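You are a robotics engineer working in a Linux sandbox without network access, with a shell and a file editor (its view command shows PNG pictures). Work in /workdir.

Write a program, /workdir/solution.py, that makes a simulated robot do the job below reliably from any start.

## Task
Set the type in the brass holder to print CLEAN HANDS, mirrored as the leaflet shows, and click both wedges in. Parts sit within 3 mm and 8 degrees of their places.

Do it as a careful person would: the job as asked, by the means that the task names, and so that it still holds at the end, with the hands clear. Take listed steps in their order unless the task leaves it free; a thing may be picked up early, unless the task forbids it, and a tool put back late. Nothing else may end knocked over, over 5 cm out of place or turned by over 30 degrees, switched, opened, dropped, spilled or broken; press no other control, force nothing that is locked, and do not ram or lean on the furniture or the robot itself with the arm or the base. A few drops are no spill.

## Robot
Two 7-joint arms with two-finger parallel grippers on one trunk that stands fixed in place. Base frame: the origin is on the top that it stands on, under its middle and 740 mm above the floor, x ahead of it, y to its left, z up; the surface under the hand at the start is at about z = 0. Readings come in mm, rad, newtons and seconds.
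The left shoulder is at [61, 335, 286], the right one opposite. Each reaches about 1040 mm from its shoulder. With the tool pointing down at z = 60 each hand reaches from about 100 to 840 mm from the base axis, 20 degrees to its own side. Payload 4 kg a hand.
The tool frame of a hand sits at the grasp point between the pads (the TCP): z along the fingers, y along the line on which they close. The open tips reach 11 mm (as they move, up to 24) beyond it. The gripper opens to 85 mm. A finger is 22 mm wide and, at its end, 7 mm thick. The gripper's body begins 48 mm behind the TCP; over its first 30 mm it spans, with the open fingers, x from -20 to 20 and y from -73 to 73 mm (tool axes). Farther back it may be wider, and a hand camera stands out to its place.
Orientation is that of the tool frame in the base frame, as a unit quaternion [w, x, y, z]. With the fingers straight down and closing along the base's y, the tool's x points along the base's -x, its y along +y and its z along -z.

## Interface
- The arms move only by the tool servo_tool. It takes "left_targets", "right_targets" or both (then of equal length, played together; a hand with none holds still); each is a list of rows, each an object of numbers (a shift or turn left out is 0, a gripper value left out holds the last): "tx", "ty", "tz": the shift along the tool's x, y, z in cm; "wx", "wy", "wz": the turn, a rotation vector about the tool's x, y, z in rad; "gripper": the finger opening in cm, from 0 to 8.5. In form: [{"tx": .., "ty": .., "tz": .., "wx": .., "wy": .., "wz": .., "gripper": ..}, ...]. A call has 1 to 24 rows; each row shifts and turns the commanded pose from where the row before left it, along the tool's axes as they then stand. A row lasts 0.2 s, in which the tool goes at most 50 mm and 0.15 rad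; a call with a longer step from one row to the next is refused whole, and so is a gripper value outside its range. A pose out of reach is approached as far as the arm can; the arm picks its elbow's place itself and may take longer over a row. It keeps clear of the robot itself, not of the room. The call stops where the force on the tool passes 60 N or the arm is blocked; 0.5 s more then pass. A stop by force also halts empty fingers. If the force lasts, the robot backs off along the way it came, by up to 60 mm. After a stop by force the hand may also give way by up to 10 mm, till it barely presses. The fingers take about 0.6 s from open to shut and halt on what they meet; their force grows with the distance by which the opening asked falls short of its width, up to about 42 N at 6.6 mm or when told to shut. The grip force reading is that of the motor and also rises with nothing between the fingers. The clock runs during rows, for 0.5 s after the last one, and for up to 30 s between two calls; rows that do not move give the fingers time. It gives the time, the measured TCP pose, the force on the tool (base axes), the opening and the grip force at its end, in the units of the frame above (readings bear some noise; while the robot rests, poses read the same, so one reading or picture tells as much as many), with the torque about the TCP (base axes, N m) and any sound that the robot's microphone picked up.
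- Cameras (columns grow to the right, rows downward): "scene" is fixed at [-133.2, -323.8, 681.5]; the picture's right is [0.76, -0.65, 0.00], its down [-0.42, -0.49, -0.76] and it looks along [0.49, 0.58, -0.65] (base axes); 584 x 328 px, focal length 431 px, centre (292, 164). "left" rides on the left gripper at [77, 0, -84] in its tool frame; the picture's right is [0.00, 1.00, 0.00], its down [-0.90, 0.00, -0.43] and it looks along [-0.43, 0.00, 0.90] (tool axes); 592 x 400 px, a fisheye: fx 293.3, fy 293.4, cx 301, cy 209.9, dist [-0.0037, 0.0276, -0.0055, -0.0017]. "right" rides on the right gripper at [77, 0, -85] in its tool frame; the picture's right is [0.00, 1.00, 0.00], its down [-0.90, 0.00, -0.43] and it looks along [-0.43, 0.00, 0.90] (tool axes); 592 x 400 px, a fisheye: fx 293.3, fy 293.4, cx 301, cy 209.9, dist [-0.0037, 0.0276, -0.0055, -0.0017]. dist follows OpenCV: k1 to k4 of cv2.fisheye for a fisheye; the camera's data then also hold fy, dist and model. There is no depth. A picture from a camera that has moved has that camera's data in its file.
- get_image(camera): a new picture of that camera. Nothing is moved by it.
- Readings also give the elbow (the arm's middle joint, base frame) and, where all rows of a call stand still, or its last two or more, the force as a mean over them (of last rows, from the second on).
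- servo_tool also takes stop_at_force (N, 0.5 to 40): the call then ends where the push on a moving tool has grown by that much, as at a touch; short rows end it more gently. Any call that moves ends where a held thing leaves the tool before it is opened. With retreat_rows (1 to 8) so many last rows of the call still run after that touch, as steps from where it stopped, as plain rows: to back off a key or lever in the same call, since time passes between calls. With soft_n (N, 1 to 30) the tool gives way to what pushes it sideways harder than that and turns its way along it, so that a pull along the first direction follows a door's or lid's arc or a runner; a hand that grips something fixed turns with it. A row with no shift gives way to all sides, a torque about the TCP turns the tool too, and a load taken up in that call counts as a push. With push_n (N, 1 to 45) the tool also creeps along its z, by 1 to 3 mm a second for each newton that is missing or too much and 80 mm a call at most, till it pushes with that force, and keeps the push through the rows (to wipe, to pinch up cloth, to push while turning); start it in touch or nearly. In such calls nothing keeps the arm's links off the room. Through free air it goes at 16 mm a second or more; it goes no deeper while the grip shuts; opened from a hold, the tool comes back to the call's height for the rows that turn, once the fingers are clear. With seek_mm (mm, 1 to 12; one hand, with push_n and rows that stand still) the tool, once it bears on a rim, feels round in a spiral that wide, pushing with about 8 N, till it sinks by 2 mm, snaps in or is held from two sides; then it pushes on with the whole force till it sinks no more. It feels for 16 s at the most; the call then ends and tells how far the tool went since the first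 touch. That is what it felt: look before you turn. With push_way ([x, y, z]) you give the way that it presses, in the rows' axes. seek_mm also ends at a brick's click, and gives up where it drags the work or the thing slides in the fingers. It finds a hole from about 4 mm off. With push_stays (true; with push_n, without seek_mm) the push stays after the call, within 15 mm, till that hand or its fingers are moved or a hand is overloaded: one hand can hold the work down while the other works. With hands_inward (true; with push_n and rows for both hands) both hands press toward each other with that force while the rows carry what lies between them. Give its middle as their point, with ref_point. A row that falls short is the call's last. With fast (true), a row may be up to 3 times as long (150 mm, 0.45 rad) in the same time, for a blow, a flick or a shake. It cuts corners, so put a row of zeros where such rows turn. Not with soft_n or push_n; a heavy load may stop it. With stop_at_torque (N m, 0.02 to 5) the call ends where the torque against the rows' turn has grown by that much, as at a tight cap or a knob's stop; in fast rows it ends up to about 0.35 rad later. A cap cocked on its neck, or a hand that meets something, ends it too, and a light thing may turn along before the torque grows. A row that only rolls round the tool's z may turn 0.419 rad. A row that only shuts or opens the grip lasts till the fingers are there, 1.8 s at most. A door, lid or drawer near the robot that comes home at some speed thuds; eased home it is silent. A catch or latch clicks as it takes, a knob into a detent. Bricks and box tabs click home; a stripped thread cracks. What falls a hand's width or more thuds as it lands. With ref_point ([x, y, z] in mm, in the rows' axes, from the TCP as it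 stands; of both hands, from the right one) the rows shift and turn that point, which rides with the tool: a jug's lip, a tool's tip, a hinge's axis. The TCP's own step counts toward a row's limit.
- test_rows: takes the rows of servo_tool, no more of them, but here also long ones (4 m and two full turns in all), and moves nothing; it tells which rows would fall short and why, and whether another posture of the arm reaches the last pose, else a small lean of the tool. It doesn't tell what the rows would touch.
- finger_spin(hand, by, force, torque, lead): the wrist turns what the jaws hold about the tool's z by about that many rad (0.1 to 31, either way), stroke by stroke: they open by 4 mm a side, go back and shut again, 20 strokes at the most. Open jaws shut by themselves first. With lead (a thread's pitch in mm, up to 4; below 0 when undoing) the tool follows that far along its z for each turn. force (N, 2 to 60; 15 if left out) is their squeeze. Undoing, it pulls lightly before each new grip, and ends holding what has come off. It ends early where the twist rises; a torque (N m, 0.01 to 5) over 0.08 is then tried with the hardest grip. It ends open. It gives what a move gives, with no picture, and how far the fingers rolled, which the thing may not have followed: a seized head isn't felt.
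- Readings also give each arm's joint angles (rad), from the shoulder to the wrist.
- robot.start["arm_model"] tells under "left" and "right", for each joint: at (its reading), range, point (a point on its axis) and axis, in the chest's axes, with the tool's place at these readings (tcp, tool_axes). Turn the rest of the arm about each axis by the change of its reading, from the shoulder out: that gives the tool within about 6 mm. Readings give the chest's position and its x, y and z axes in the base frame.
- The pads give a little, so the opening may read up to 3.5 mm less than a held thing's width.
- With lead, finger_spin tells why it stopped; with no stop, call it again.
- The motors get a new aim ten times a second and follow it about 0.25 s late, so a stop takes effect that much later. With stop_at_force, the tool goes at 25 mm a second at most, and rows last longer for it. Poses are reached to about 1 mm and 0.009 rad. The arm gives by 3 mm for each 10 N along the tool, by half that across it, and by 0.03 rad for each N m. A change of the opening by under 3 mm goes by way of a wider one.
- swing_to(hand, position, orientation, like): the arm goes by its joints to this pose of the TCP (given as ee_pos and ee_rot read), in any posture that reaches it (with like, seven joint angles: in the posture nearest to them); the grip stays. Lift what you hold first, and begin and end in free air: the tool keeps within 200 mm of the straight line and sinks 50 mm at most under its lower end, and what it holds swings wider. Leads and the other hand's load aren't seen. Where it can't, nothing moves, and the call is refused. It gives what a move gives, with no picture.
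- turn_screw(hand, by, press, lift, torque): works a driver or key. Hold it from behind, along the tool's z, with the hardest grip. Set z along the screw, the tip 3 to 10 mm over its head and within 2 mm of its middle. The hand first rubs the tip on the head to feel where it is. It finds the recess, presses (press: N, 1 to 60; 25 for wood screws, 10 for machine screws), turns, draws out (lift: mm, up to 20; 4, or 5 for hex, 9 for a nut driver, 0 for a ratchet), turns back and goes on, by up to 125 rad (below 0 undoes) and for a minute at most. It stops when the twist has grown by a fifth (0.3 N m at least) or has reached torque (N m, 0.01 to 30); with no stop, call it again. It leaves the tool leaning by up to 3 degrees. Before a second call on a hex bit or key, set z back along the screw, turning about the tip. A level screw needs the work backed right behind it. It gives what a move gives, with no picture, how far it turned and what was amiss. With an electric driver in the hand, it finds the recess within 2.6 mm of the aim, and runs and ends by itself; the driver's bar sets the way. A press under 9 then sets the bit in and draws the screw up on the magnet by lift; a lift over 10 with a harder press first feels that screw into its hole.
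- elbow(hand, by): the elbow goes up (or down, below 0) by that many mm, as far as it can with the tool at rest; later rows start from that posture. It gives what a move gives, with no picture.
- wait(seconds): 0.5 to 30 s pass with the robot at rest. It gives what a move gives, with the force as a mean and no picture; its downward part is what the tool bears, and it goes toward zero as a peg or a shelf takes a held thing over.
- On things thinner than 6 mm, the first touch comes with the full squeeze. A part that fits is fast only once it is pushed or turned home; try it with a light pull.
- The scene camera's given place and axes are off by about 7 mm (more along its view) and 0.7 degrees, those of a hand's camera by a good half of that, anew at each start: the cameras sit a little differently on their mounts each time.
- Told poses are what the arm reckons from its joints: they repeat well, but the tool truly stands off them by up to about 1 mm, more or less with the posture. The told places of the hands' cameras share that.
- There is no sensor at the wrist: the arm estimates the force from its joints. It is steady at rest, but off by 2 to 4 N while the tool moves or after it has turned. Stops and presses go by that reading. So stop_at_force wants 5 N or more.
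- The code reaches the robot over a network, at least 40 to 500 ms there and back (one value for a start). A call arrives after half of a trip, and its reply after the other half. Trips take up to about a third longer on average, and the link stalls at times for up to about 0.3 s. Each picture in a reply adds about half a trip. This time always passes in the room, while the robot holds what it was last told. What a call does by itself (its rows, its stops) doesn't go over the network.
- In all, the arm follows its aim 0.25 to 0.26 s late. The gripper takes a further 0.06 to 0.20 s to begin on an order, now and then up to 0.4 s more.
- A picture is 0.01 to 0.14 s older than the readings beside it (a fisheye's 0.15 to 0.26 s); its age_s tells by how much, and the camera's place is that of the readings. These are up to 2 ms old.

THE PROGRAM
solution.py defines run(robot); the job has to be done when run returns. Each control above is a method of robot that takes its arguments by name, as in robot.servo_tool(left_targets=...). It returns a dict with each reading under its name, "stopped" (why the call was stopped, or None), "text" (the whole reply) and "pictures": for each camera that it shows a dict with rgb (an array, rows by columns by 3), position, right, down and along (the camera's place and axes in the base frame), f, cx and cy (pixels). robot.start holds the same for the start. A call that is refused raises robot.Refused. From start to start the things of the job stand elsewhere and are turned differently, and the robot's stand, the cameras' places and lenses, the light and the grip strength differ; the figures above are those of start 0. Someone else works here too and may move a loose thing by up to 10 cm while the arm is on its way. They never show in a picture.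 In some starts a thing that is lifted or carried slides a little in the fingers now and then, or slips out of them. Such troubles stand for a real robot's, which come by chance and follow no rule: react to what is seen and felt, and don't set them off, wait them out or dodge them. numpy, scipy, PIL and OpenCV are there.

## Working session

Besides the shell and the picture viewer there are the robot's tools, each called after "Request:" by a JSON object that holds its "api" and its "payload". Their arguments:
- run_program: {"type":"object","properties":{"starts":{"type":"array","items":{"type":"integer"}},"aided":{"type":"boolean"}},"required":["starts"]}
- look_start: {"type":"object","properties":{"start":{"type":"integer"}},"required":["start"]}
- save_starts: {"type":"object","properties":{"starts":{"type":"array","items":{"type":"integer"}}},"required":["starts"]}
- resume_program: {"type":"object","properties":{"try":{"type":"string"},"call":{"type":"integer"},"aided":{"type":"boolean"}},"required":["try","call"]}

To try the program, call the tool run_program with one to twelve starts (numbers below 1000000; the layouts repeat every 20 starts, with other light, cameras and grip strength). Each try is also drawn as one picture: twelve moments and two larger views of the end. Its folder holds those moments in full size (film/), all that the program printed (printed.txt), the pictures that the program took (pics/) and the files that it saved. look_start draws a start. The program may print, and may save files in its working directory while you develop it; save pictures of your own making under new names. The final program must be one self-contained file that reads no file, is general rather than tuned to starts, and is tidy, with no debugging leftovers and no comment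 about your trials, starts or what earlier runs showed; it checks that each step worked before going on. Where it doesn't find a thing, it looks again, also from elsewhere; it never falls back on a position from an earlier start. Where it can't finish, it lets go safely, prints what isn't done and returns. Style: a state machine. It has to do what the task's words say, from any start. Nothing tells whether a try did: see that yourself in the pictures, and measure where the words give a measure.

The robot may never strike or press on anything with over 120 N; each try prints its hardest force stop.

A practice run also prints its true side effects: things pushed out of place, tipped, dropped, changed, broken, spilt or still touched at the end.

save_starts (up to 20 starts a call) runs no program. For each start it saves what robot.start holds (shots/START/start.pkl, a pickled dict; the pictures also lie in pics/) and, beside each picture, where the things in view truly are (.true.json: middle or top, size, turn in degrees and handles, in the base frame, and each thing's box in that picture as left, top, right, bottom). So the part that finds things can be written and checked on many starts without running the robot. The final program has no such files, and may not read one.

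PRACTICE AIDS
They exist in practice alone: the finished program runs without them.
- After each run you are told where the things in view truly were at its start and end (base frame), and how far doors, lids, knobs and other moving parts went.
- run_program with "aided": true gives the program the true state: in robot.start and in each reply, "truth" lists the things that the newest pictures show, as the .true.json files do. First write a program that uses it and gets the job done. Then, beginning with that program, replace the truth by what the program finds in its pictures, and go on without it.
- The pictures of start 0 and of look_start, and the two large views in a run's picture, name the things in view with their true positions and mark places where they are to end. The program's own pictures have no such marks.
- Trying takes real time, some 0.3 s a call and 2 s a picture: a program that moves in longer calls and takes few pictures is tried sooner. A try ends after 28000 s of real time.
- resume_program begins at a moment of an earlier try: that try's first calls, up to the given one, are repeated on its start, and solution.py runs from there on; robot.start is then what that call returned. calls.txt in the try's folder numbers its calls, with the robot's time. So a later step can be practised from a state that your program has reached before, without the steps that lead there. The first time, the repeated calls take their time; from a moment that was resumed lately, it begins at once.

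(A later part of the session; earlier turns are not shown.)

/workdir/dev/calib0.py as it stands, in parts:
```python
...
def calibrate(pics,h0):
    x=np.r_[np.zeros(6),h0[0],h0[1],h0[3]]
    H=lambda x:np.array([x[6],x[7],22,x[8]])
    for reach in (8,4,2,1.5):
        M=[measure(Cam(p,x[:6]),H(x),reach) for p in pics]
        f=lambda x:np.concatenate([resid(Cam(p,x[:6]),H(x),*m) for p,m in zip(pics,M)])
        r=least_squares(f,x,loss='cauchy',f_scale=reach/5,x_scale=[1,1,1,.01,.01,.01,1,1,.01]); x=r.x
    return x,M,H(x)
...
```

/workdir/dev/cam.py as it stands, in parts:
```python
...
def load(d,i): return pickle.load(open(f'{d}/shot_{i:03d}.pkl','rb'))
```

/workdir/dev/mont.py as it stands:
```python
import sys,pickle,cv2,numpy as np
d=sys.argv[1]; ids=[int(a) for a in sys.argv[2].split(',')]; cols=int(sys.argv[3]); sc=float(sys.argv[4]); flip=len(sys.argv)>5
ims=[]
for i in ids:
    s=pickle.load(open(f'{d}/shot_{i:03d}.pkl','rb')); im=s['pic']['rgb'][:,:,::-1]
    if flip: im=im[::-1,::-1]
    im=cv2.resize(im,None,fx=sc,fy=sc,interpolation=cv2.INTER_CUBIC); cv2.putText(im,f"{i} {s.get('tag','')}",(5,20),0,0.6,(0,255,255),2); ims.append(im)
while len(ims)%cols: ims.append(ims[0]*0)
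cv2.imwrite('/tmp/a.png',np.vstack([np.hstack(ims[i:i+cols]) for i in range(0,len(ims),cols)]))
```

View /tmp/a.png

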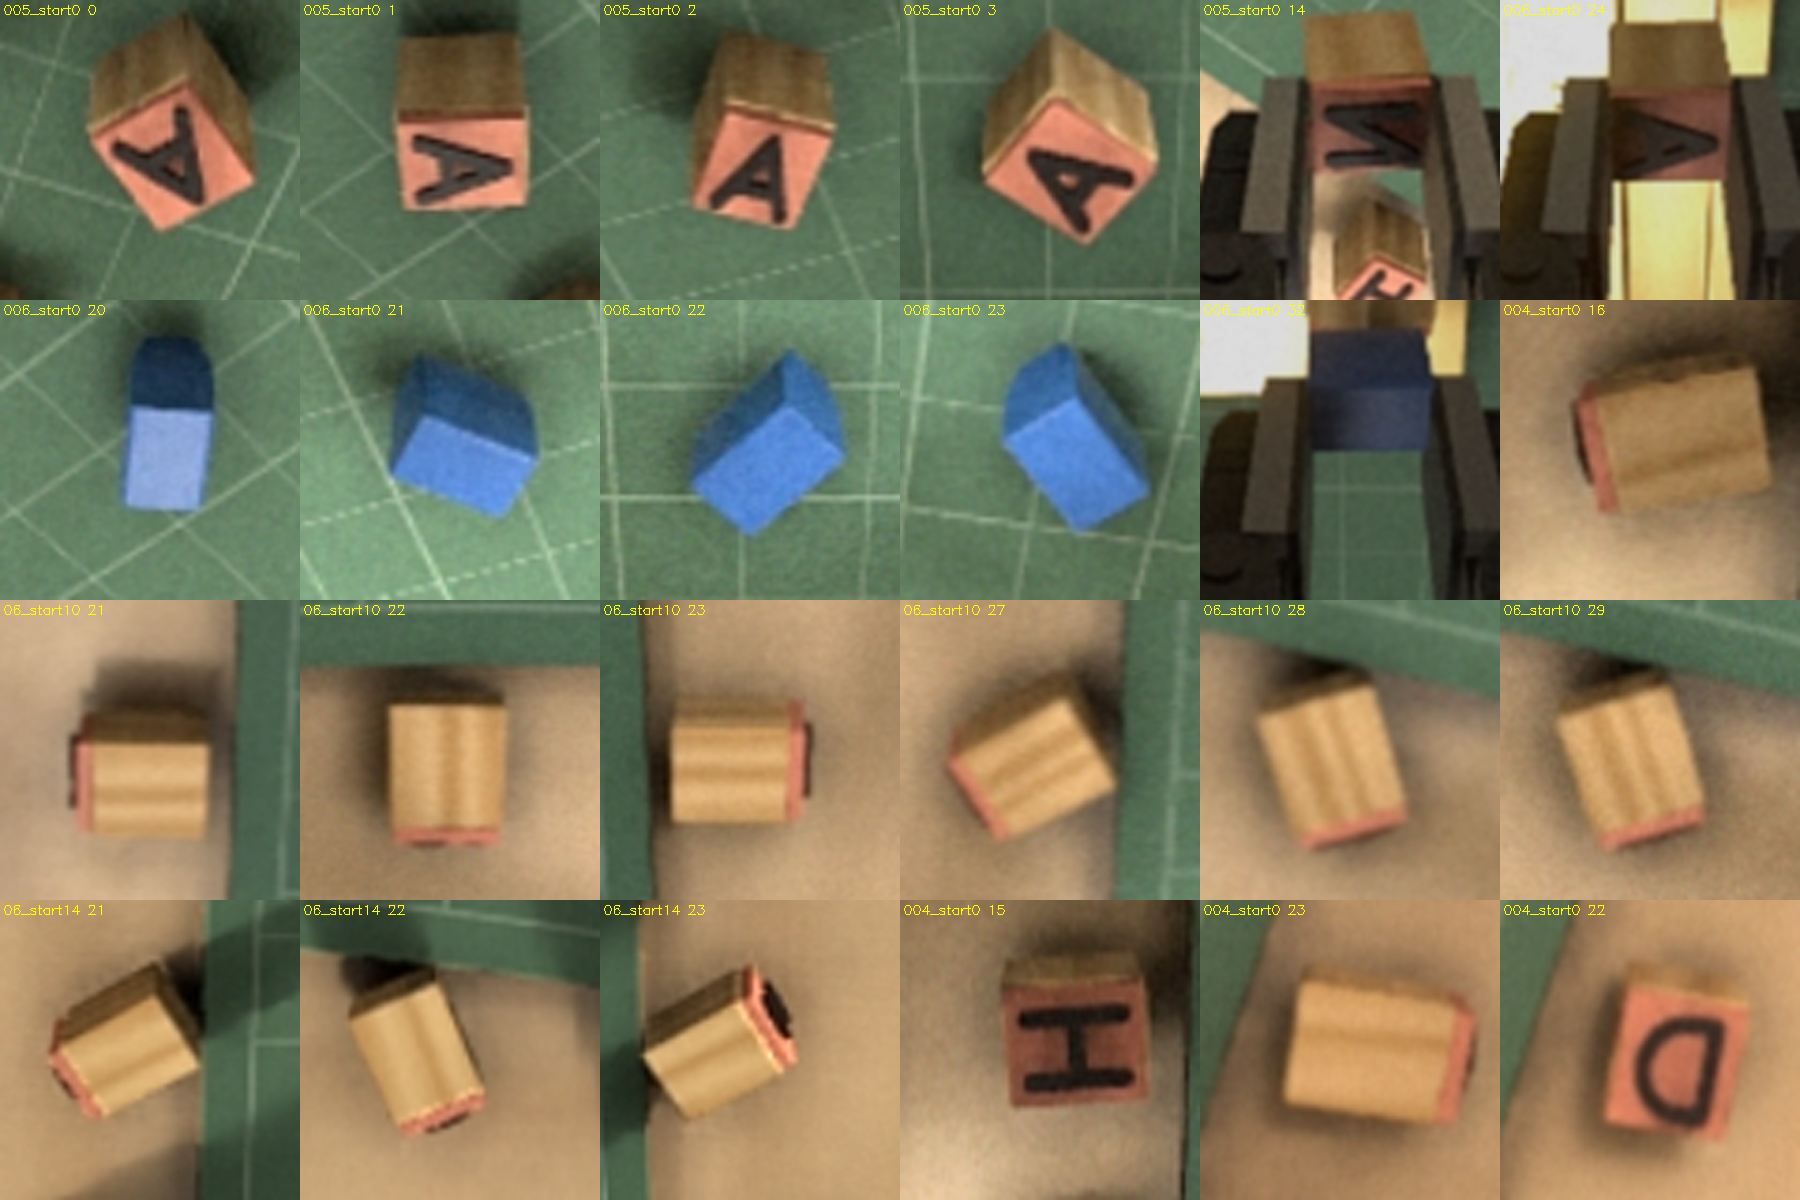

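```bash
cd /workdir; cat > dev/feat.py <<'E'
import sys; sys.path.insert(0,'/workdir/dev')
from cam import *
rows=[]
for d,i in (('runs/006_start10',2),('runs/006_start14',11),('runs/006_start14',5),('runs/006_start0',5)):
    s=load(d,i); rgb=s['pic']['rgb']
    L=np.log(cv2.GaussianBlur(rgb.astype(np.float32),(0,0),1)+6)
    a=L[...,0]-L[...,1]; b=L[...,2]-L[...,1]
    g=(a<-0.12)&(b<0.02)&(L[...,1]>3.5)
    a0,b0=np.median(a[g]),np.median(b[g]); print(a0,b0)
    a-=a0;b-=b0
    pink=a+.5*b
    f=lambda x,lo,hi:cv2.applyColorMap(np.clip((x-lo)/(hi-lo)*255,0,255).astype(np.uint8),cv2.COLORMAP_TURBO)
    rows.append(np.hstack([rgb[:,:,::-1],f(pink,0,.8),f(b,-.4,.4)]))
cv2.imwrite('/tmp/a.png',np.vstack(rows))
E
python3 dev/feat.py
```

```text
-0.23652601 -0.2089057
-0.26035 -0.23573875
-0.21210575 -0.27569866
-0.22525787 -0.23840666
```

View /tmp/a.png

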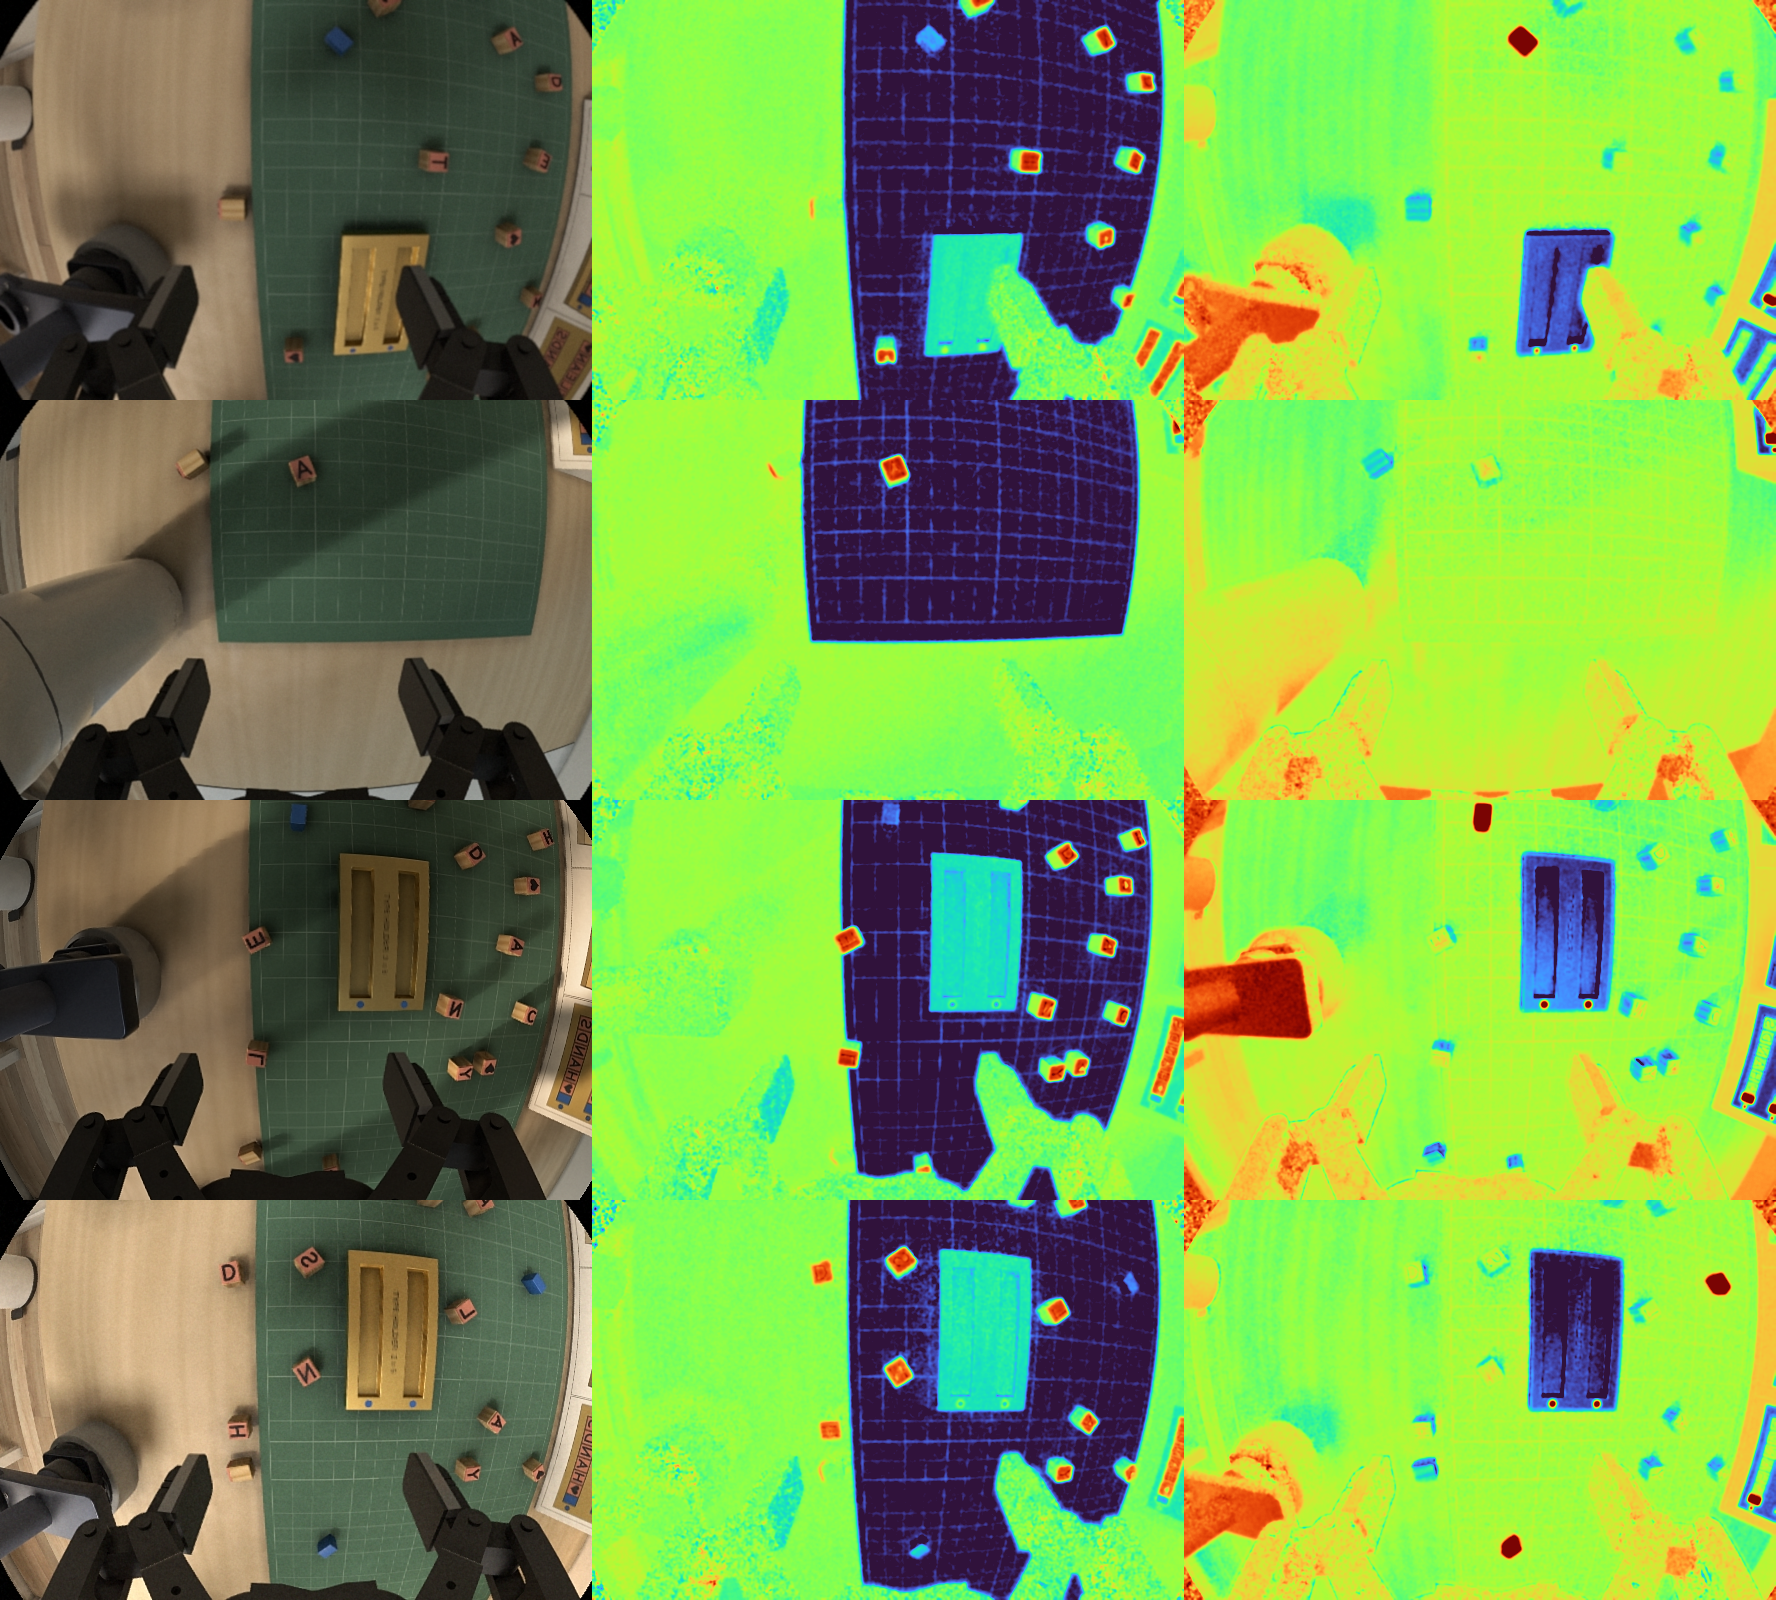

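```bash
cd /workdir; python3 dev/mont.py runs/006_start0 18,19,24,26,28,30,31,32,33 3 1
```

```text
(no output)
```

View /tmp/a.png

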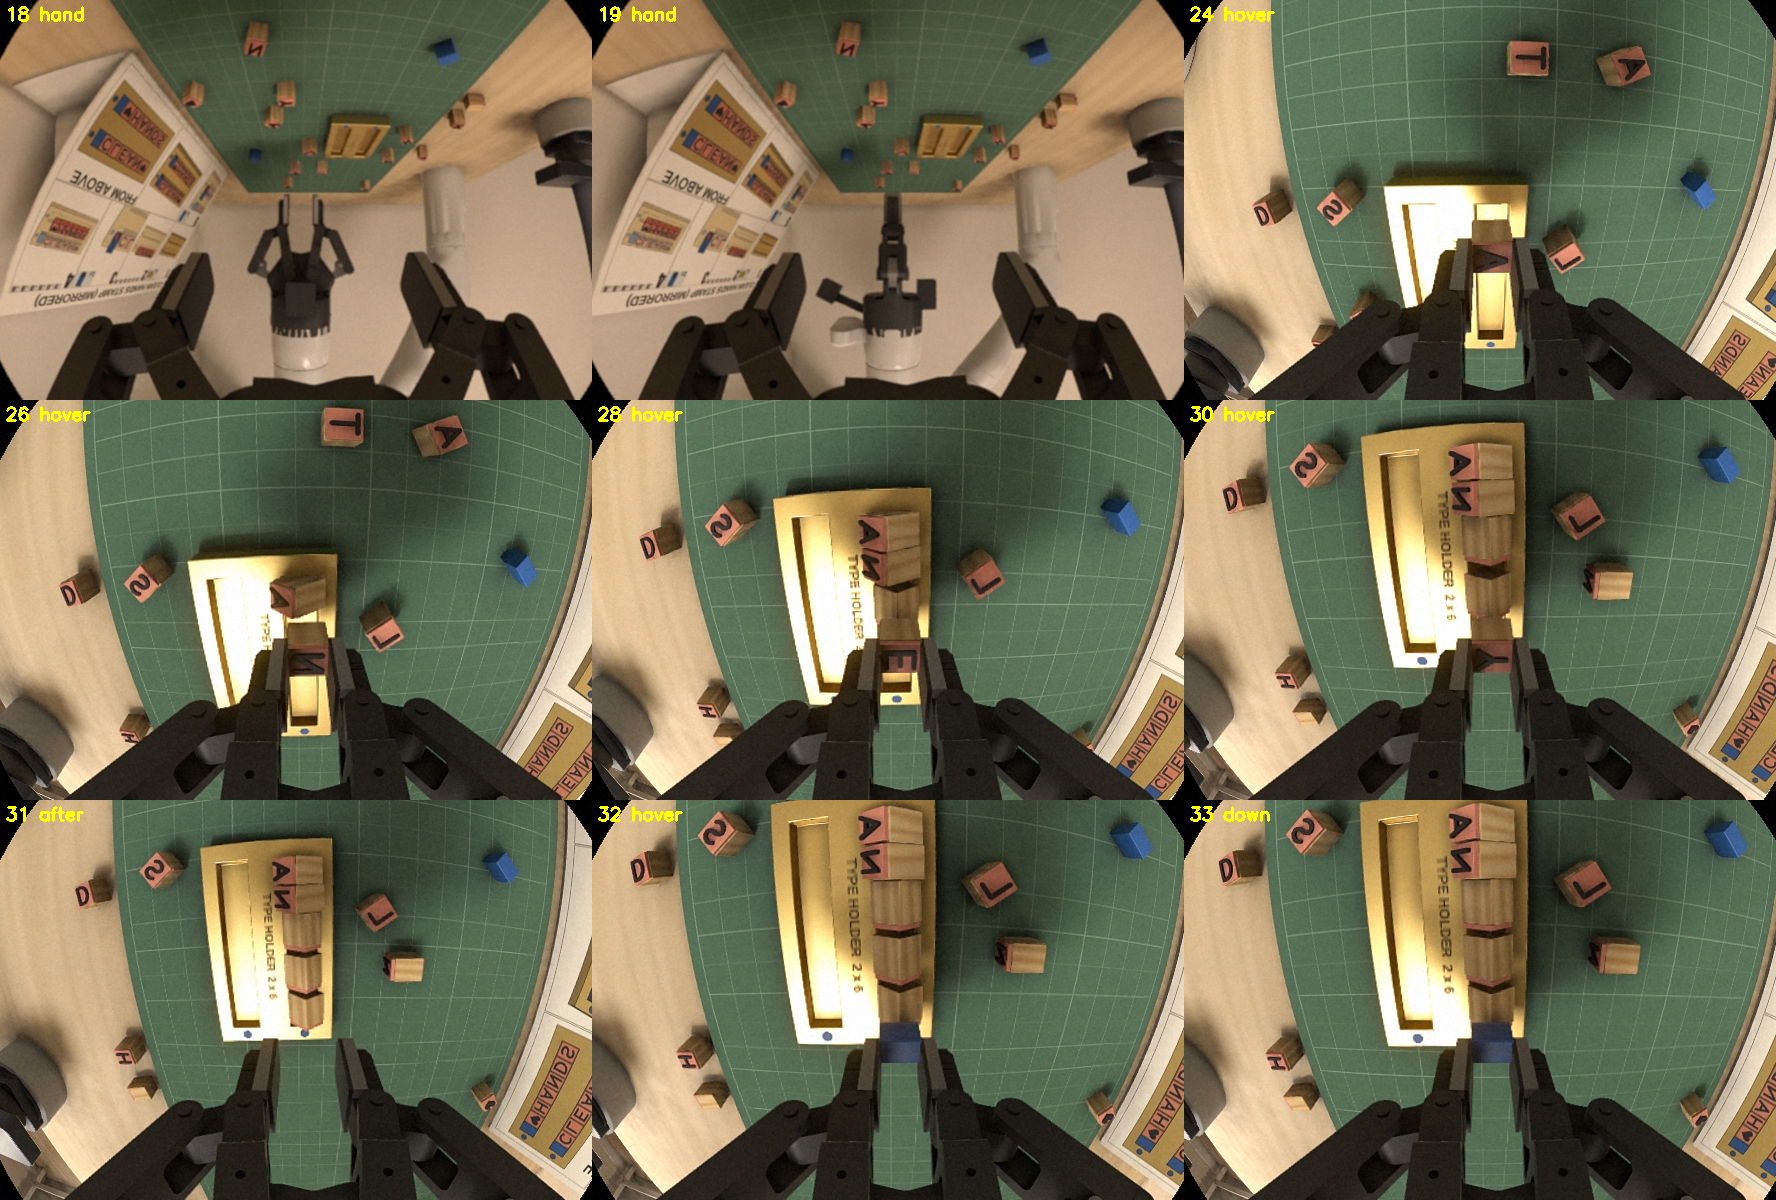

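```bash
mkdir -p /workdir/src; cd /workdir; cat > src/a_geometry.py <<'E'
"""Sets CLEAN HANDS, mirrored, in the brass type holder and locks both rows with their wedges.

Lengths are in mm, angles in degrees, poses are 4 x 4 matrices in the base frame.
"""
import itertools
from dataclasses import dataclass, field

import cv2
import numpy as np
from scipy import ndimage
from scipy.optimize import least_squares
from scipy.spatial.transform import Rotation

# ---------------------------------------------------------------- the kit

MAT_TOP = 6.0
HOLDER_HALF = np.array([66.0, 39.0, 8.0])   # x runs toward the blue dots, y toward the first row
HOLDER_TOP = MAT_TOP + 16.0
SLOT_HALF = np.array([55.1, 9.6])
SLOT_DEPTH = 10.0
SLOT_Y = (20.0, -20.0)
DOT_X = 60.7
HALF = {"block": np.array([8.0, 9.0, 12.0]), "wedge": np.array([6.0, 9.0, 10.0])}
PAD_HALF = np.array([7.6, 8.6])
WOOD_TOP, PAD_TOP, GLYPH_MID = 9.0, 11.0, 11.5

# As the leaflet shows them, from the holder's plain end to the dots.
ROWS = (("heart", "N", "A", "E", "L", "C", "wedge"), ("S", "D", "N", "A", "H", "heart", "wedge"))
SAME_UPSIDE_DOWN = ("H", "N", "S", "wedge")


# ---------------------------------------------------------------- poses

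def shift(x=0.0, y=0.0, z=0.0):
    pose = np.tile(np.eye(4), np.broadcast(x, y, z).shape + (1, 1))
    pose[..., 0, 3], pose[..., 1, 3], pose[..., 2, 3] = x, y, z
    return pose


def turn(x=0.0, y=0.0, z=0.0):
    """The turn by a rotation vector."""
    vector = np.stack(np.broadcast_arrays(x, y, z), -1).astype(float)
    pose = np.tile(np.eye(4), vector.shape[:-1] + (1, 1))
    matrices = Rotation.from_rotvec(vector.reshape(-1, 3), degrees=True).as_matrix()
    pose[..., :3, :3] = matrices.reshape(vector.shape[:-1] + (3, 3))
    return pose


def place_of(pose):
    return pose[..., :3, 3]


def moved_to(pose, place):
    pose = pose.copy()
    pose[..., :3, 3] = place
    return pose


def rotation_vector(pose):
    return Rotation.from_matrix(pose[:3, :3]).as_rotvec(degrees=True)


def heading(vector):
    return np.degrees(np.arctan2(vector[1], vector[0]))


def wrap(angle):
    return (angle + 180.0) % 360.0 - 180.0


def carry(pose, points):
    """Points given in the frame of one pose (or of each of many), in the outer frame."""
    return points @ np.swapaxes(pose[..., :3, :3], -1, -2) + pose[..., None, :3, 3]


def grid(*axes):
    return np.stack(np.meshgrid(*axes, indexing="ij"), -1).reshape(-1, len(axes))


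def span(reach, step):
    count = int(reach / step)
    return np.arange(-count, count + 1) * float(step)


def box_distance(points, half):
    """Signed distance of points from a box about the origin."""
    beyond = np.abs(points) - half
    return np.linalg.norm(np.maximum(beyond, 0), axis=-1) + np.minimum(beyond.max(-1), 0)


inverse = np.linalg.inv
norm = np.linalg.norm


# ---------------------------------------------------------------- the hand's shape

def tip_reach(opening):
    """How far the fingertips stand beyond the TCP; they swing on links 57 mm long."""
    return 24.0 - 57.0 + np.sqrt(57.0 ** 2 - (opening / 2 - 6.3) ** 2)


def hand_boxes(opening):
    """The hand as boxes (least corner, greatest corner) in the tool frame."""
    inner, tip = opening / 2, tip_reach(opening)
    finger = [((-11, inner, tip - 38), (11, inner + 7.5, tip)),
              ((-8, inner + 7, tip - 22), (8, inner + 13, tip - 5)),
              ((-14, inner + 3, tip - 40), (14, inner + 20, tip - 22)),
              ((-20, inner, tip - 58), (20, inner + 32, tip - 38)),
              ((-20, 10, -80), (20, 73, tip - 58))]
    mirrored = [((a[0], -b[1], a[2]), (b[0], -a[1], b[2])) for a, b in finger]
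    body = [((-20, -40, -80), (20, 40, -48)), ((-40, -42, -170), (40, 42, -76)),
            ((-56, -20, -120), (-35, 20, -78)), ((55, -19, -114), (98, 19, -78)),
            ((30, -49, -172), (80, 49, -128)), ((-46, -46, -330), (46, 46, -170))]
    return np.array(finger + mirrored + body, float)
E
cat > dev/glyphs.py <<'E'
import sys; sys.path.insert(0,'/workdir/dev')
from cam import *
corr=np.r_[-2.87,2.91,-3.55,np.radians([0.03,0.04,0.21])]
import calib0
def cal(d,ids):
    pics=[load(d,i)['pic'] for i in ids]; t=[t for t in load(d,ids[0])['truth'] if 'holder' in t['name']]
    mc=None
    for i in range(14):
        for t in load(d,i)['truth']:
            if t['name'].startswith('letter y'): mc=np.array(t['centre'][:2])+[-39,130]
    x,M,h=calib0.calibrate(pics,np.array([mc[0]-55,mc[1],22,-np.pi/2])); print(d,x.round(3),[len(m[1]) for m in M]); return x[:6]
if __name__=='__main__':
    C={}
    for s in (0,10,14):
        d=f'runs/006_start{s}'; C[s,'left']=cal(d,[6,7,8,9]); C[s,'right']=cal(d,[14,15,16,17])
    pickle.dump(C,open('/tmp/C.pkl','wb'))
E
python3 dev/glyphs.py
```

```text
runs/006_start0 [-3.37000e+00  3.20500e+00 -3.63800e+00  2.00000e-03  4.00000e-03
  4.00000e-03  3.04200e+02  1.35219e+02 -1.57000e+00] [100, 100, 100, 100]
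runs/006_start0 [-3.73100e+00  3.85700e+00 -5.08900e+00  8.00000e-03  4.00000e-03
  4.00000e-03  3.02677e+02  1.34603e+02 -1.57400e+00] [100, 100, 100, 100]
runs/006_start10 [ 1.56500e+00 -1.21500e+00  2.81900e+00 -0.00000e+00  1.00000e-03
  5.00000e-03  2.52671e+02 -1.59090e+01 -1.57600e+00] [100, 100, 95, 100]
runs/006_start10 [ 2.38700e+00 -2.76600e+00 -1.66000e+00 -1.00000e-03 -4.00000e-03
 -6.00000e-03  2.53608e+02 -1.68620e+01 -1.56600e+00] [100, 100, 100, 100]
runs/006_start14 [ 3.47000e+00  2.00500e+00 -1.31540e+01 -0.00000e+00  9.00000e-03
  2.00000e-03  2.53785e+02  3.37500e+01 -1.56700e+00] [100, 100, 100, 100]
runs/006_start14 [-1.61600e+00  6.71000e-01 -4.36100e+00 -2.00000e-03  1.00000e-03
  4.00000e-03  2.53534e+02  3.28730e+01 -1.57200e+00] [100, 100, 100, 100]
```

```bash
cd /workdir; cat > src/b_models.py <<'E'


# ---------------------------------------------------------------- what the things look like

@dataclass
class Outline:
    """Edges of a thing as rows of points, and spots on it that bear its telling colour."""
    points: np.ndarray      # edge, point, xyz
    faces: np.ndarray       # edge, the two faces that meet there, their normals
    spots: np.ndarray = None
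    spot_normals: np.ndarray = None
    colour: str = None


def prism_edges(profile, half_y, piece=25.0):
    """Edges of a convex x-z profile (anticlockwise) drawn out along y, cut into short pieces."""
    corners = np.array([(x, 0.0, z) for x, z in profile])
    sides = np.roll(corners, -1, 0) - corners
    normals = np.cross(sides, (0, -1, 0)) / norm(sides, axis=1, keepdims=True)
    across = np.array([0.0, 1.0, 0.0])
    lines = []
    for i, corner in enumerate(corners):
        lines.append((corner - across * half_y, corner + across * half_y, normals[i - 1], normals[i]))
        for sign in (-1, 1):
            start = corner + sign * across * half_y
            lines.append((start, start + sides[i], normals[i], sign * across))
    edges = []
    for start, end, *faces in lines:
        pieces = int(np.ceil(norm(end - start) / piece))
        for i in range(pieces):
            fractions = (i + np.linspace(0.12, 0.88, 7)) / pieces
            edges.append((start + fractions[:, None] * (end - start), np.array(faces)))
    return edges


def box_edges(half, low, high):
    return prism_edges([(-half[0], low), (half[0], low), (half[0], high), (-half[0], high)], half[1])


def side_spots(half, heights):
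    """Spots and their normals round the four sides of a box."""
    spots = []
    for axis, sign, along, z in itertools.product((0, 1), (-1, 1), (-0.6, 0.0, 0.6), heights):
        spot, normal = np.array([0.0, 0.0, z]), np.zeros(3)
        spot[axis], spot[1 - axis], normal[axis] = sign * half[axis], along * half[1 - axis], sign
        spots.append((spot, normal))
    return spots


def make_outline(edges, spots=(), colour=None):
    return Outline(*map(np.array, zip(*edges)), *map(np.array, zip(*spots)), colour=colour)


def block_outline():
    wood = box_edges(HALF["block"], -HALF["block"][2], WOOD_TOP)
    for _, faces in wood:   # the pad hides the wood's far top edges
        if faces[:, 2].max() > 0.5:
            faces[:] = faces[faces[:, 2].argmin()]
    pad = [edge for edge in box_edges(PAD_HALF, WOOD_TOP, PAD_TOP) if edge[1][:, 2].max() > 0.5]
    return make_outline(wood + pad, side_spots(PAD_HALF, [(WOOD_TOP + PAD_TOP) / 2]), "pink")


WEDGE_FOOT, WEDGE_KNEE = 3.5, -4.0


def wedge_outline():
    x, y, z = HALF["wedge"]
    profile = [(-WEDGE_FOOT, -z), (WEDGE_FOOT, -z), (x, WEDGE_KNEE), (x, z), (-x, z), (-x, WEDGE_KNEE)]
    edges = [edge for edge in prism_edges(profile, y) if edge[1][0] @ edge[1][1] < 0.7]
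    top = [(np.array([a, b, z]), np.array([0.0, 0.0, 1.0])) for a in (-4, 4) for b in (-7, 0, 7)]
    return make_outline(edges, side_spots(HALF["wedge"], (-3, 3, 8)) + top, "blue")


def holder_outline():
    """The holder's frame lies in the middle of its top."""
    return make_outline(box_edges(HOLDER_HALF, -2 * HOLDER_HALF[2], 0.0))


OUTLINES = {"block": block_outline(), "wedge": wedge_outline(), "holder": holder_outline()}


def arc(x, y, rx, ry, start, end):
    angles = np.radians(np.linspace(start, end, 13))
    return list(zip(x + rx * np.cos(angles), y + ry * np.sin(angles)))


# The letters as they stand on the type, mirrored, as lines of a round pen.
STROKES = {
    "A": [[(-4.6, -5.8), (0, 5.8), (4.6, -5.8)], [(-3.0, -2.1), (3.0, -2.1)]],
    "C": [arc(-0.6, 0, 4.8, 5.8, -130, 130)],
    "D": [[(3.8, -5.8), (3.8, 5.8)] + arc(1.0, 0, 5.0, 5.8, 90, 270) + [(3.8, -5.8)]],
    "E": [[(-3.6, 5.8), (3.8, 5.8), (3.8, -5.8), (-3.6, -5.8)], [(3.8, 0), (-2.4, 0)]],
    "H": [[(-4.1, -5.8), (-4.1, 5.8)], [(4.1, -5.8), (4.1, 5.8)], [(-4.1, 0), (4.1, 0)]],
    "L": [[(3.7, 5.8), (3.7, -5.8), (-3.6, -5.8)]],
    "N": [[(-4, 5.8), (-4, -5.8), (4, 5.8), (4, -5.8)]],
    "S": [arc(0, 2.9, 3.7, 2.9, 150, -90) + arc(0, -2.9, 3.7, 2.9, 90, 330)],
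    "T": [[(-4.3, 5.8), (4.3, 5.8)], [(0, 5.8), (0, -5.8)]],
    "Y": [[(-4.6, 5.8), (0, 0), (4.6, 5.8)], [(0, 0), (0, -5.8)]],
    "heart": [arc(-2.8, 2.0, 2.0, 2.0, 0, 220) + [(0, -4.6)] + arc(2.8, 2.0, 2.0, 2.0, -40, 180)],
}
GLYPHS = tuple(STROKES)
FACE_POINTS = grid(span(7, 1), span(8, 1), [GLYPH_MID])


def glyph_pattern(name):
    """The glyph's brightness at the face points, with zero mean and unit length."""
    scale, middle = 10, 110
    canvas = np.ones((2 * middle + 1,) * 2, np.float32)
    lines = [np.round(np.array(line) * scale + middle).astype(np.int32) for line in STROKES[name]]
    cv2.polylines(canvas, lines, False, 0.0, 22)
    if name == "heart":
        cv2.fillPoly(canvas, lines, 0.0)
    column, row = (FACE_POINTS[:, :2] * scale + middle).astype(int).T
    pattern = cv2.GaussianBlur(canvas, (0, 0), 0.65 * scale)[row, column]
    pattern -= pattern.mean()
    return pattern / norm(pattern)


PATTERNS = np.array([glyph_pattern(name) for name in GLYPHS])
E
cat > src/c_vision.py <<'E'


# ---------------------------------------------------------------- pictures

def blur(image, sigma):
    return cv2.GaussianBlur(image, (0, 0), sigma)


def sample(image, pixels):
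    rows = np.ascontiguousarray(pixels, np.float32).reshape(-1, 2)
    count = len(rows)
    rows = np.resize(rows, (-(-count // 1024), 1024, 2))
    values = cv2.remap(image, rows, None, cv2.INTER_LINEAR)
    return values.reshape((-1,) + image.shape[2:])[:count].reshape(pixels.shape[:-1] + image.shape[2:])


class View:
    """A hand camera's picture, with its place and the channels that the fits work on."""

    def __init__(self, picture, tool, opening, correction):
        self.tool = tool
        self.told = moved_to(np.eye(4), picture["position"])
        axes = np.array([picture["right"], picture["down"], picture["along"]]).T
        self.told[:3, :3] = Rotation.from_matrix(axes).as_matrix()
        self.eye = self.told @ correction
        self.focal = np.array([picture["f"], picture["fy"]])
        self.centre = np.array([picture["cx"], picture["cy"]])
        self.lens = picture["dist"]
        rgb = np.asarray(picture["rgb"], np.float32)
        self.clear = self._clear_of_hand(rgb.shape[:2], opening)
        self.red = blur(rgb[..., 0], 0.6)
        self._split_colours(rgb)
        light = blur(rgb.mean(2), 12)[..., None] + 15
        channels = rgb @ np.float32([[0.2, 1, 0], [0.2, -1, -1], [0.2, 0, 1]]) / light
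        self.slopes = {}
        for sigma in (0.9, 2.0):
            smooth = blur(channels, sigma) * (sigma + 0.6)
            self.slopes[sigma] = np.dstack([np.gradient(smooth, axis=axis) for axis in (1, 0)])

    def _clear_of_hand(self, shape, opening):
        rows, columns = np.indices(shape)
        clear = (np.hypot(columns - self.centre[0], rows - self.centre[1]) < 315).astype(np.uint8)
        for low, high in hand_boxes(opening)[:11]:
            corners = self.project(carry(self.tool, grid(*zip(low, high))))
            cv2.fillConvexPoly(clear, cv2.convexHull(corners.astype(np.int32)), 0)
        return cv2.erode(clear, np.ones((5, 5)), borderValue=0).astype(np.float32)

    def _split_colours(self, rgb):
        """Two hues that are zero on the mat, whatever the light and the camera's cast."""
        logs = np.log(blur(rgb, 1.0) + 6)
        blue = logs[..., 2] - logs[..., 1]
        pink = logs[..., 0] - logs[..., 1] + blue / 2
        lit = (self.clear > 0) & (logs[..., 1] > np.log(30))
        on_mat = lit & (pink < np.percentile(pink[lit], 6) + 0.1)
        self.pink = pink - np.median(pink[on_mat])
        self.blue = blue - np.median(blue[on_mat])
        self.lit = lit.astype(np.float32)
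        self.colours = {"pink": np.clip((self.pink - 0.47) / 0.15, 0, 1), "blue": np.clip((self.blue - 0.2) / 0.2, 0, 1)}

    def project(self, points):
        local = ((points - place_of(self.eye)) @ self.eye[:3, :3]).astype(np.float32)
        off_axis = np.hypot(local[..., 0], local[..., 1]) + 1e-6
        angle = np.arctan2(off_axis, local[..., 2])
        return local[..., :2] * (self._bend(angle) * angle / off_axis)[..., None] * self.focal + self.centre

    def _bend(self, angle):
        square = np.minimum(angle, 1.4) ** 2
        k = self.lens
        return 1 + square * (k[0] + square * (k[1] + square * (k[2] + square * k[3])))

    def point_at(self, pixel, height):
        """Where the ray through a pixel meets a level plane."""
        flat = (np.asarray(pixel) - self.centre) / self.focal
        angle = radius = norm(flat) + 1e-9
        for _ in range(8):
            angle = radius / self._bend(angle)
        ray = self.eye[:3, :3] @ np.append(flat * np.sin(angle) / radius, np.cos(angle))
        return place_of(self.eye) + ray * (height - self.eye[2, 3]) / min(ray[2], -1e-3)

    def sees(self, points):
        return sample(self.clear, self.project(points)) > 0.9

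    def edge_match(self, outline, poses, sigma=0.9, masked=True):
        """For each pose, from 0 to 1: how well the edges that face the camera show in the picture."""
        edges, count, _ = outline.points.shape
        pixels = self.project(carry(poses, outline.points.reshape(-1, 3))).reshape(-1, edges, count, 2)
        eye = carry(inverse(poses), place_of(self.eye)[None])
        toward = eye - outline.points[:, count // 2]
        facing = np.einsum("pek,efk->pef", toward, outline.faces).max(-1) / norm(toward, axis=-1)
        run = pixels[:, :, -1] - pixels[:, :, 0]
        length = norm(run, axis=-1) + 1e-6
        slopes = sample(self.slopes[sigma], pixels)
        shown = sample(self.clear, pixels) if masked else np.ones(pixels.shape[:-1])
        slopes = (slopes * shown[..., None]).sum(2) / (shown.sum(2)[..., None] + 0.5)
        step = norm(slopes[..., :3] * run[..., 1:] - slopes[..., 3:] * run[..., :1], axis=-1) / length
        weight = np.clip(facing / 0.12, 0, 1) * length * shown.mean(2)
        return (weight * step / (step + 0.08)).sum(1) / (weight.sum(1) + 10)

    def colour_match(self, outline, poses):
        """For each pose: the share of the spots facing the camera that bear their colour."""
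        toward = carry(inverse(poses), place_of(self.eye)[None]) - outline.spots
        weight = np.clip((toward * outline.spot_normals).sum(-1) / norm(toward, axis=-1), 0, 0.4)
        found = sample(self.colours[outline.colour], self.project(carry(poses, outline.spots)))
        return (weight * found).sum(1) / (weight.sum(1) + 0.3)

    def glyph_match(self, poses):
        """For each pose and glyph: its correlation with the picture of the block's face."""
        face = sample(self.red, self.project(carry(poses, FACE_POINTS)))
        face -= face.mean(1, keepdims=True)
        return face @ PATTERNS.T / (norm(face, axis=1, keepdims=True) + 10)


# ---------------------------------------------------------------- fitting poses to pictures

def climb(score, spread, rounds=12, count=100):
    """The parameters, starting from zero, at which score is best: a cross-entropy search."""
    random = np.random.default_rng(0)
    spread = np.asarray(spread, float)
    middle, shape = np.zeros(len(spread)), np.eye(len(spread))
    for _ in range(rounds):
        trials = random.multivariate_normal(middle, shape, count)
        trials[0] = middle
        best = trials[np.argsort(-score(trials * spread))[:count // 7]]
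        shape = 0.25 * shape + 0.75 * (best - middle).T @ (best - middle) / len(best)
        middle = best.mean(0)
    return middle * spread


def nudge(steps):
    return shift(*steps.T[:3]) @ turn(*steps.T[3:])


def refine(score, pose, spread, axes=np.eye(4), stiffness=0.0, **effort):
    """Improves a pose by shifts and turns along the given axes; spread sizes each of the six."""
    pivot = moved_to(axes, place_of(pose))
    rest = inverse(pivot) @ pose
    give = np.maximum(spread, 1e-9)
    steps = climb(lambda s: score(pivot @ nudge(s) @ rest) - stiffness * ((s / give) ** 2).sum(1), spread, **effort)
    pose = pivot @ nudge(steps) @ rest
    return pose, float(score(pose[None])[0])


def calibrate(views, holder):
    """Finds the camera's offset on its mount, and the holder, from views round the holder."""
    outline = OUTLINES["holder"]
    spread = np.array([3, 3, 3, 0.4, 0.4, 0.4, 3, 3, 1.5])
    total = np.zeros(9)

    def holder_at(steps):
        return shift(*steps.T[6:8]) @ holder @ turn(z=steps.T[8])

    def score(steps, sigma):
        steps = total + steps
        undo = inverse(nudge(steps[:, :6]))
        match = [view.edge_match(outline, view.eye @ undo @ inverse(view.told) @ holder_at(steps), sigma)
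                 for view in views]
        return np.mean(match, 0) - 2e-4 * ((steps / spread)[:, :6] ** 2).sum(1)

    for sigma, scale in ((2.0, 1.0), (0.9, 0.25)):
        total = total + climb(lambda steps: score(steps, sigma), spread * scale, rounds=22, count=200)
    return nudge(total[:6]), holder_at(total), float(score(np.zeros((1, 9)), 0.9)[0])
E
cat > dev/lib.py <<'E'
import sys,pickle,time,glob
for f in sorted(glob.glob('/workdir/src/[a-c]*.py')): exec(compile(open(f).read(),f,'exec'))
def q2T(p,q):
    T=np.eye(4); T[:3,:3]=Rotation.from_quat([q[1],q[2],q[3],q[0]]).as_matrix(); T[:3,3]=p; return T
def load(d,i): return pickle.load(open(f'/workdir/runs/{d}/shot_{i:03d}.pkl','rb'))
def view(d,i,corr=np.eye(4)):
    s=load(d,i); h=s['cam']; v=View(s['pic'],q2T(s[h+'_ee_pos'],s[h+'_ee_rot']),s[h+'_width'],corr); v.rgb=s['pic']['rgb']; v.truth=s.get('truth'); v.s=s; return v
def draw(v,items,centre=None,r=45,S=300,text=''):
    if centre is None: im=v.rgb.copy(); k=S/592; o=np.zeros(2); im=cv2.resize(im,None,fx=k,fy=k,interpolation=cv2.INTER_CUBIC)
    else:
        o=np.round(v.project(np.array(centre,float)))-r; k=S/(2*r)
        im=cv2.warpAffine(v.rgb,np.float32([[1,0,-o[0]],[0,1,-o[1]]]),(2*r,2*r))
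        im=np.clip(im.astype(float)*230/max(1,np.percentile(im,99)),0,255).astype(np.uint8); im=cv2.resize(im,(S,S),interpolation=cv2.INTER_CUBIC)
    im=im[:,:,::-1].copy()
    for kind,T in items:
        o_=OUTLINES[kind]; eye=carry(inverse(T),place_of(v.eye)[None])[0]
        for P,F in zip(o_.points,o_.faces):
            if (F@(eye-P[3])).max()>0:
                for u in (v.project(carry(T,P))-o+.5)*k-.5: cv2.circle(im,tuple(np.round(u*16).astype(int)),16,(0,255,255),-1,cv2.LINE_AA,4)
    cv2.putText(im,text,(3,14),0,.45,(255,255,255),1); return im
def sheet(ims,cols,name='/tmp/a.png'):
    ims=list(ims)
    while len(ims)%cols: ims.append(ims[0]*0)
    cv2.imwrite(name,np.vstack([np.hstack(ims[i:i+cols]) for i in range(0,len(ims),cols)]))
def show(T): return np.round(np.r_[place_of(T),rotation_vector(T)],2)
np.set_printoptions(suppress=True,linewidth=200)
E
cat > dev/t1.py <<'E'
from lib import *
C={};ims=[]
for s,mc in ((0,(359,134)),(10,(309,-16)),(14,(309,34))):
  for h,ids in (('left',[6,7,8,9]),('right',[14,15,16,17])):
    t=time.time(); V=[view(f'006_start{s}',i) for i in ids]; t1=time.time()
    c,H,q=calibrate(V,shift(mc[0]-55+2,mc[1]-2,22)@turn(z=-88)); print(s,h,show(c),show(H),round(q,3),round(t1-t,2),round(time.time()-t1,2)); C[s,h]=c
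    for v in V:
        v.eye=v.told@c
        T,q=refine(lambda P:v.edge_match(OUTLINES['holder'],P),H,[.5,.5,.5,0,0,.3]); print('     ',show(inverse(H)@T),round(q,3))
    v=V[1]; v.rgb=(v.rgb*(.6+.4*v.clear[...,None])).astype(np.uint8); ims.append(draw(v,[('holder',H)],S=888))
pickle.dump(C,open('/tmp/C.pkl','wb')); sheet(ims,2)
E
cd dev; python3 t1.py
```

```text
0 left [-2.81  2.63 -3.72 -0.11  0.06  0.14] [304.2  135.24  22.     0.     0.   -89.89] 0.761 0.2 1.46
      [-0.04  0.04 -0.08  0.    0.   -0.09] 0.767
      [-0.25 -0.02  0.07  0.    0.   -0.01] 0.772
      [ 0.07  0.04 -0.01  0.    0.    0.04] 0.753
      [ 0.27 -0.03 -0.15  0.    0.    0.09] 0.763
0 right [-3.61  3.23 -5.11  0.23  0.21  0.18] [302.7  134.61  22.    -0.    -0.   -90.15] 0.748 0.2 1.49
      [ 0.09 -0.08  0.48  0.    0.    0.03] 0.759
      [ 0.1   0.   -0.1   0.    0.    0.03] 0.755
      [-0.11 -0.06 -0.05  0.    0.    0.02] 0.738
      [-0.07  0.01 -0.22  0.    0.   -0.  ] 0.751
10 left [ 1.52 -1.43  2.87 -0.07  0.1   0.24] [252.68 -15.88  22.    -0.    -0.   -90.27] 0.739 0.14 1.47
      [-0.07 -0.02  0.17  0.    0.   -0.06] 0.743
      [ 0.11 -0.04  0.1   0.    0.    0.13] 0.747
      [-0.02  0.01 -0.2   0.    0.    0.02] 0.724
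      [-0.06  0.01  0.11  0.    0.   -0.03] 0.745
10 right [ 2.46 -2.87 -1.57 -0.07 -0.23 -0.3 ] [253.62 -16.88  22.     0.     0.   -89.8 ] 0.758 0.14 1.58
      [-0.02  0.06  0.16  0.    0.   -0.  ] 0.761
      [-0.18 -0.09 -0.39  0.    0.    0.12] 0.767
      [ 0.08 -0.04  0.13  0.    0.    0.14] 0.745
      [ 0.07 -0.09 -0.16  0.    0.   -0.03] 0.768
14 left [  3.76   1.84 -13.05  -0.05   0.42   0.07] [253.81  33.8   22.     0.     0.   -89.85] 0.753 0.13 1.5
      [ 0.03  0.   -0.01  0.    0.   -0.03] 0.761
      [-0.04 -0.02 -0.09  0.    0.    0.1 ] 0.763
      [ 0.02 -0.04  0.09  0.    0.    0.14] 0.741
      [ 0.   -0.03 -0.05  0.    0.   -0.12] 0.765
14 right [-1.46  0.69 -4.28 -0.1   0.01  0.11] [253.53  32.85  22.    -0.    -0.   -90.01] 0.734 0.13 1.46
      [ 0.01 -0.05 -0.16  0.    0.   -0.05] 0.736
      [-0.05  0.02 -0.04  0.    0.    0.02] 0.739
      [-0.06  0.01  0.19  0.    0.    0.01] 0.722
      [ 0.12  0.03 -0.19  0.    0.   -0.07] 0.744
```

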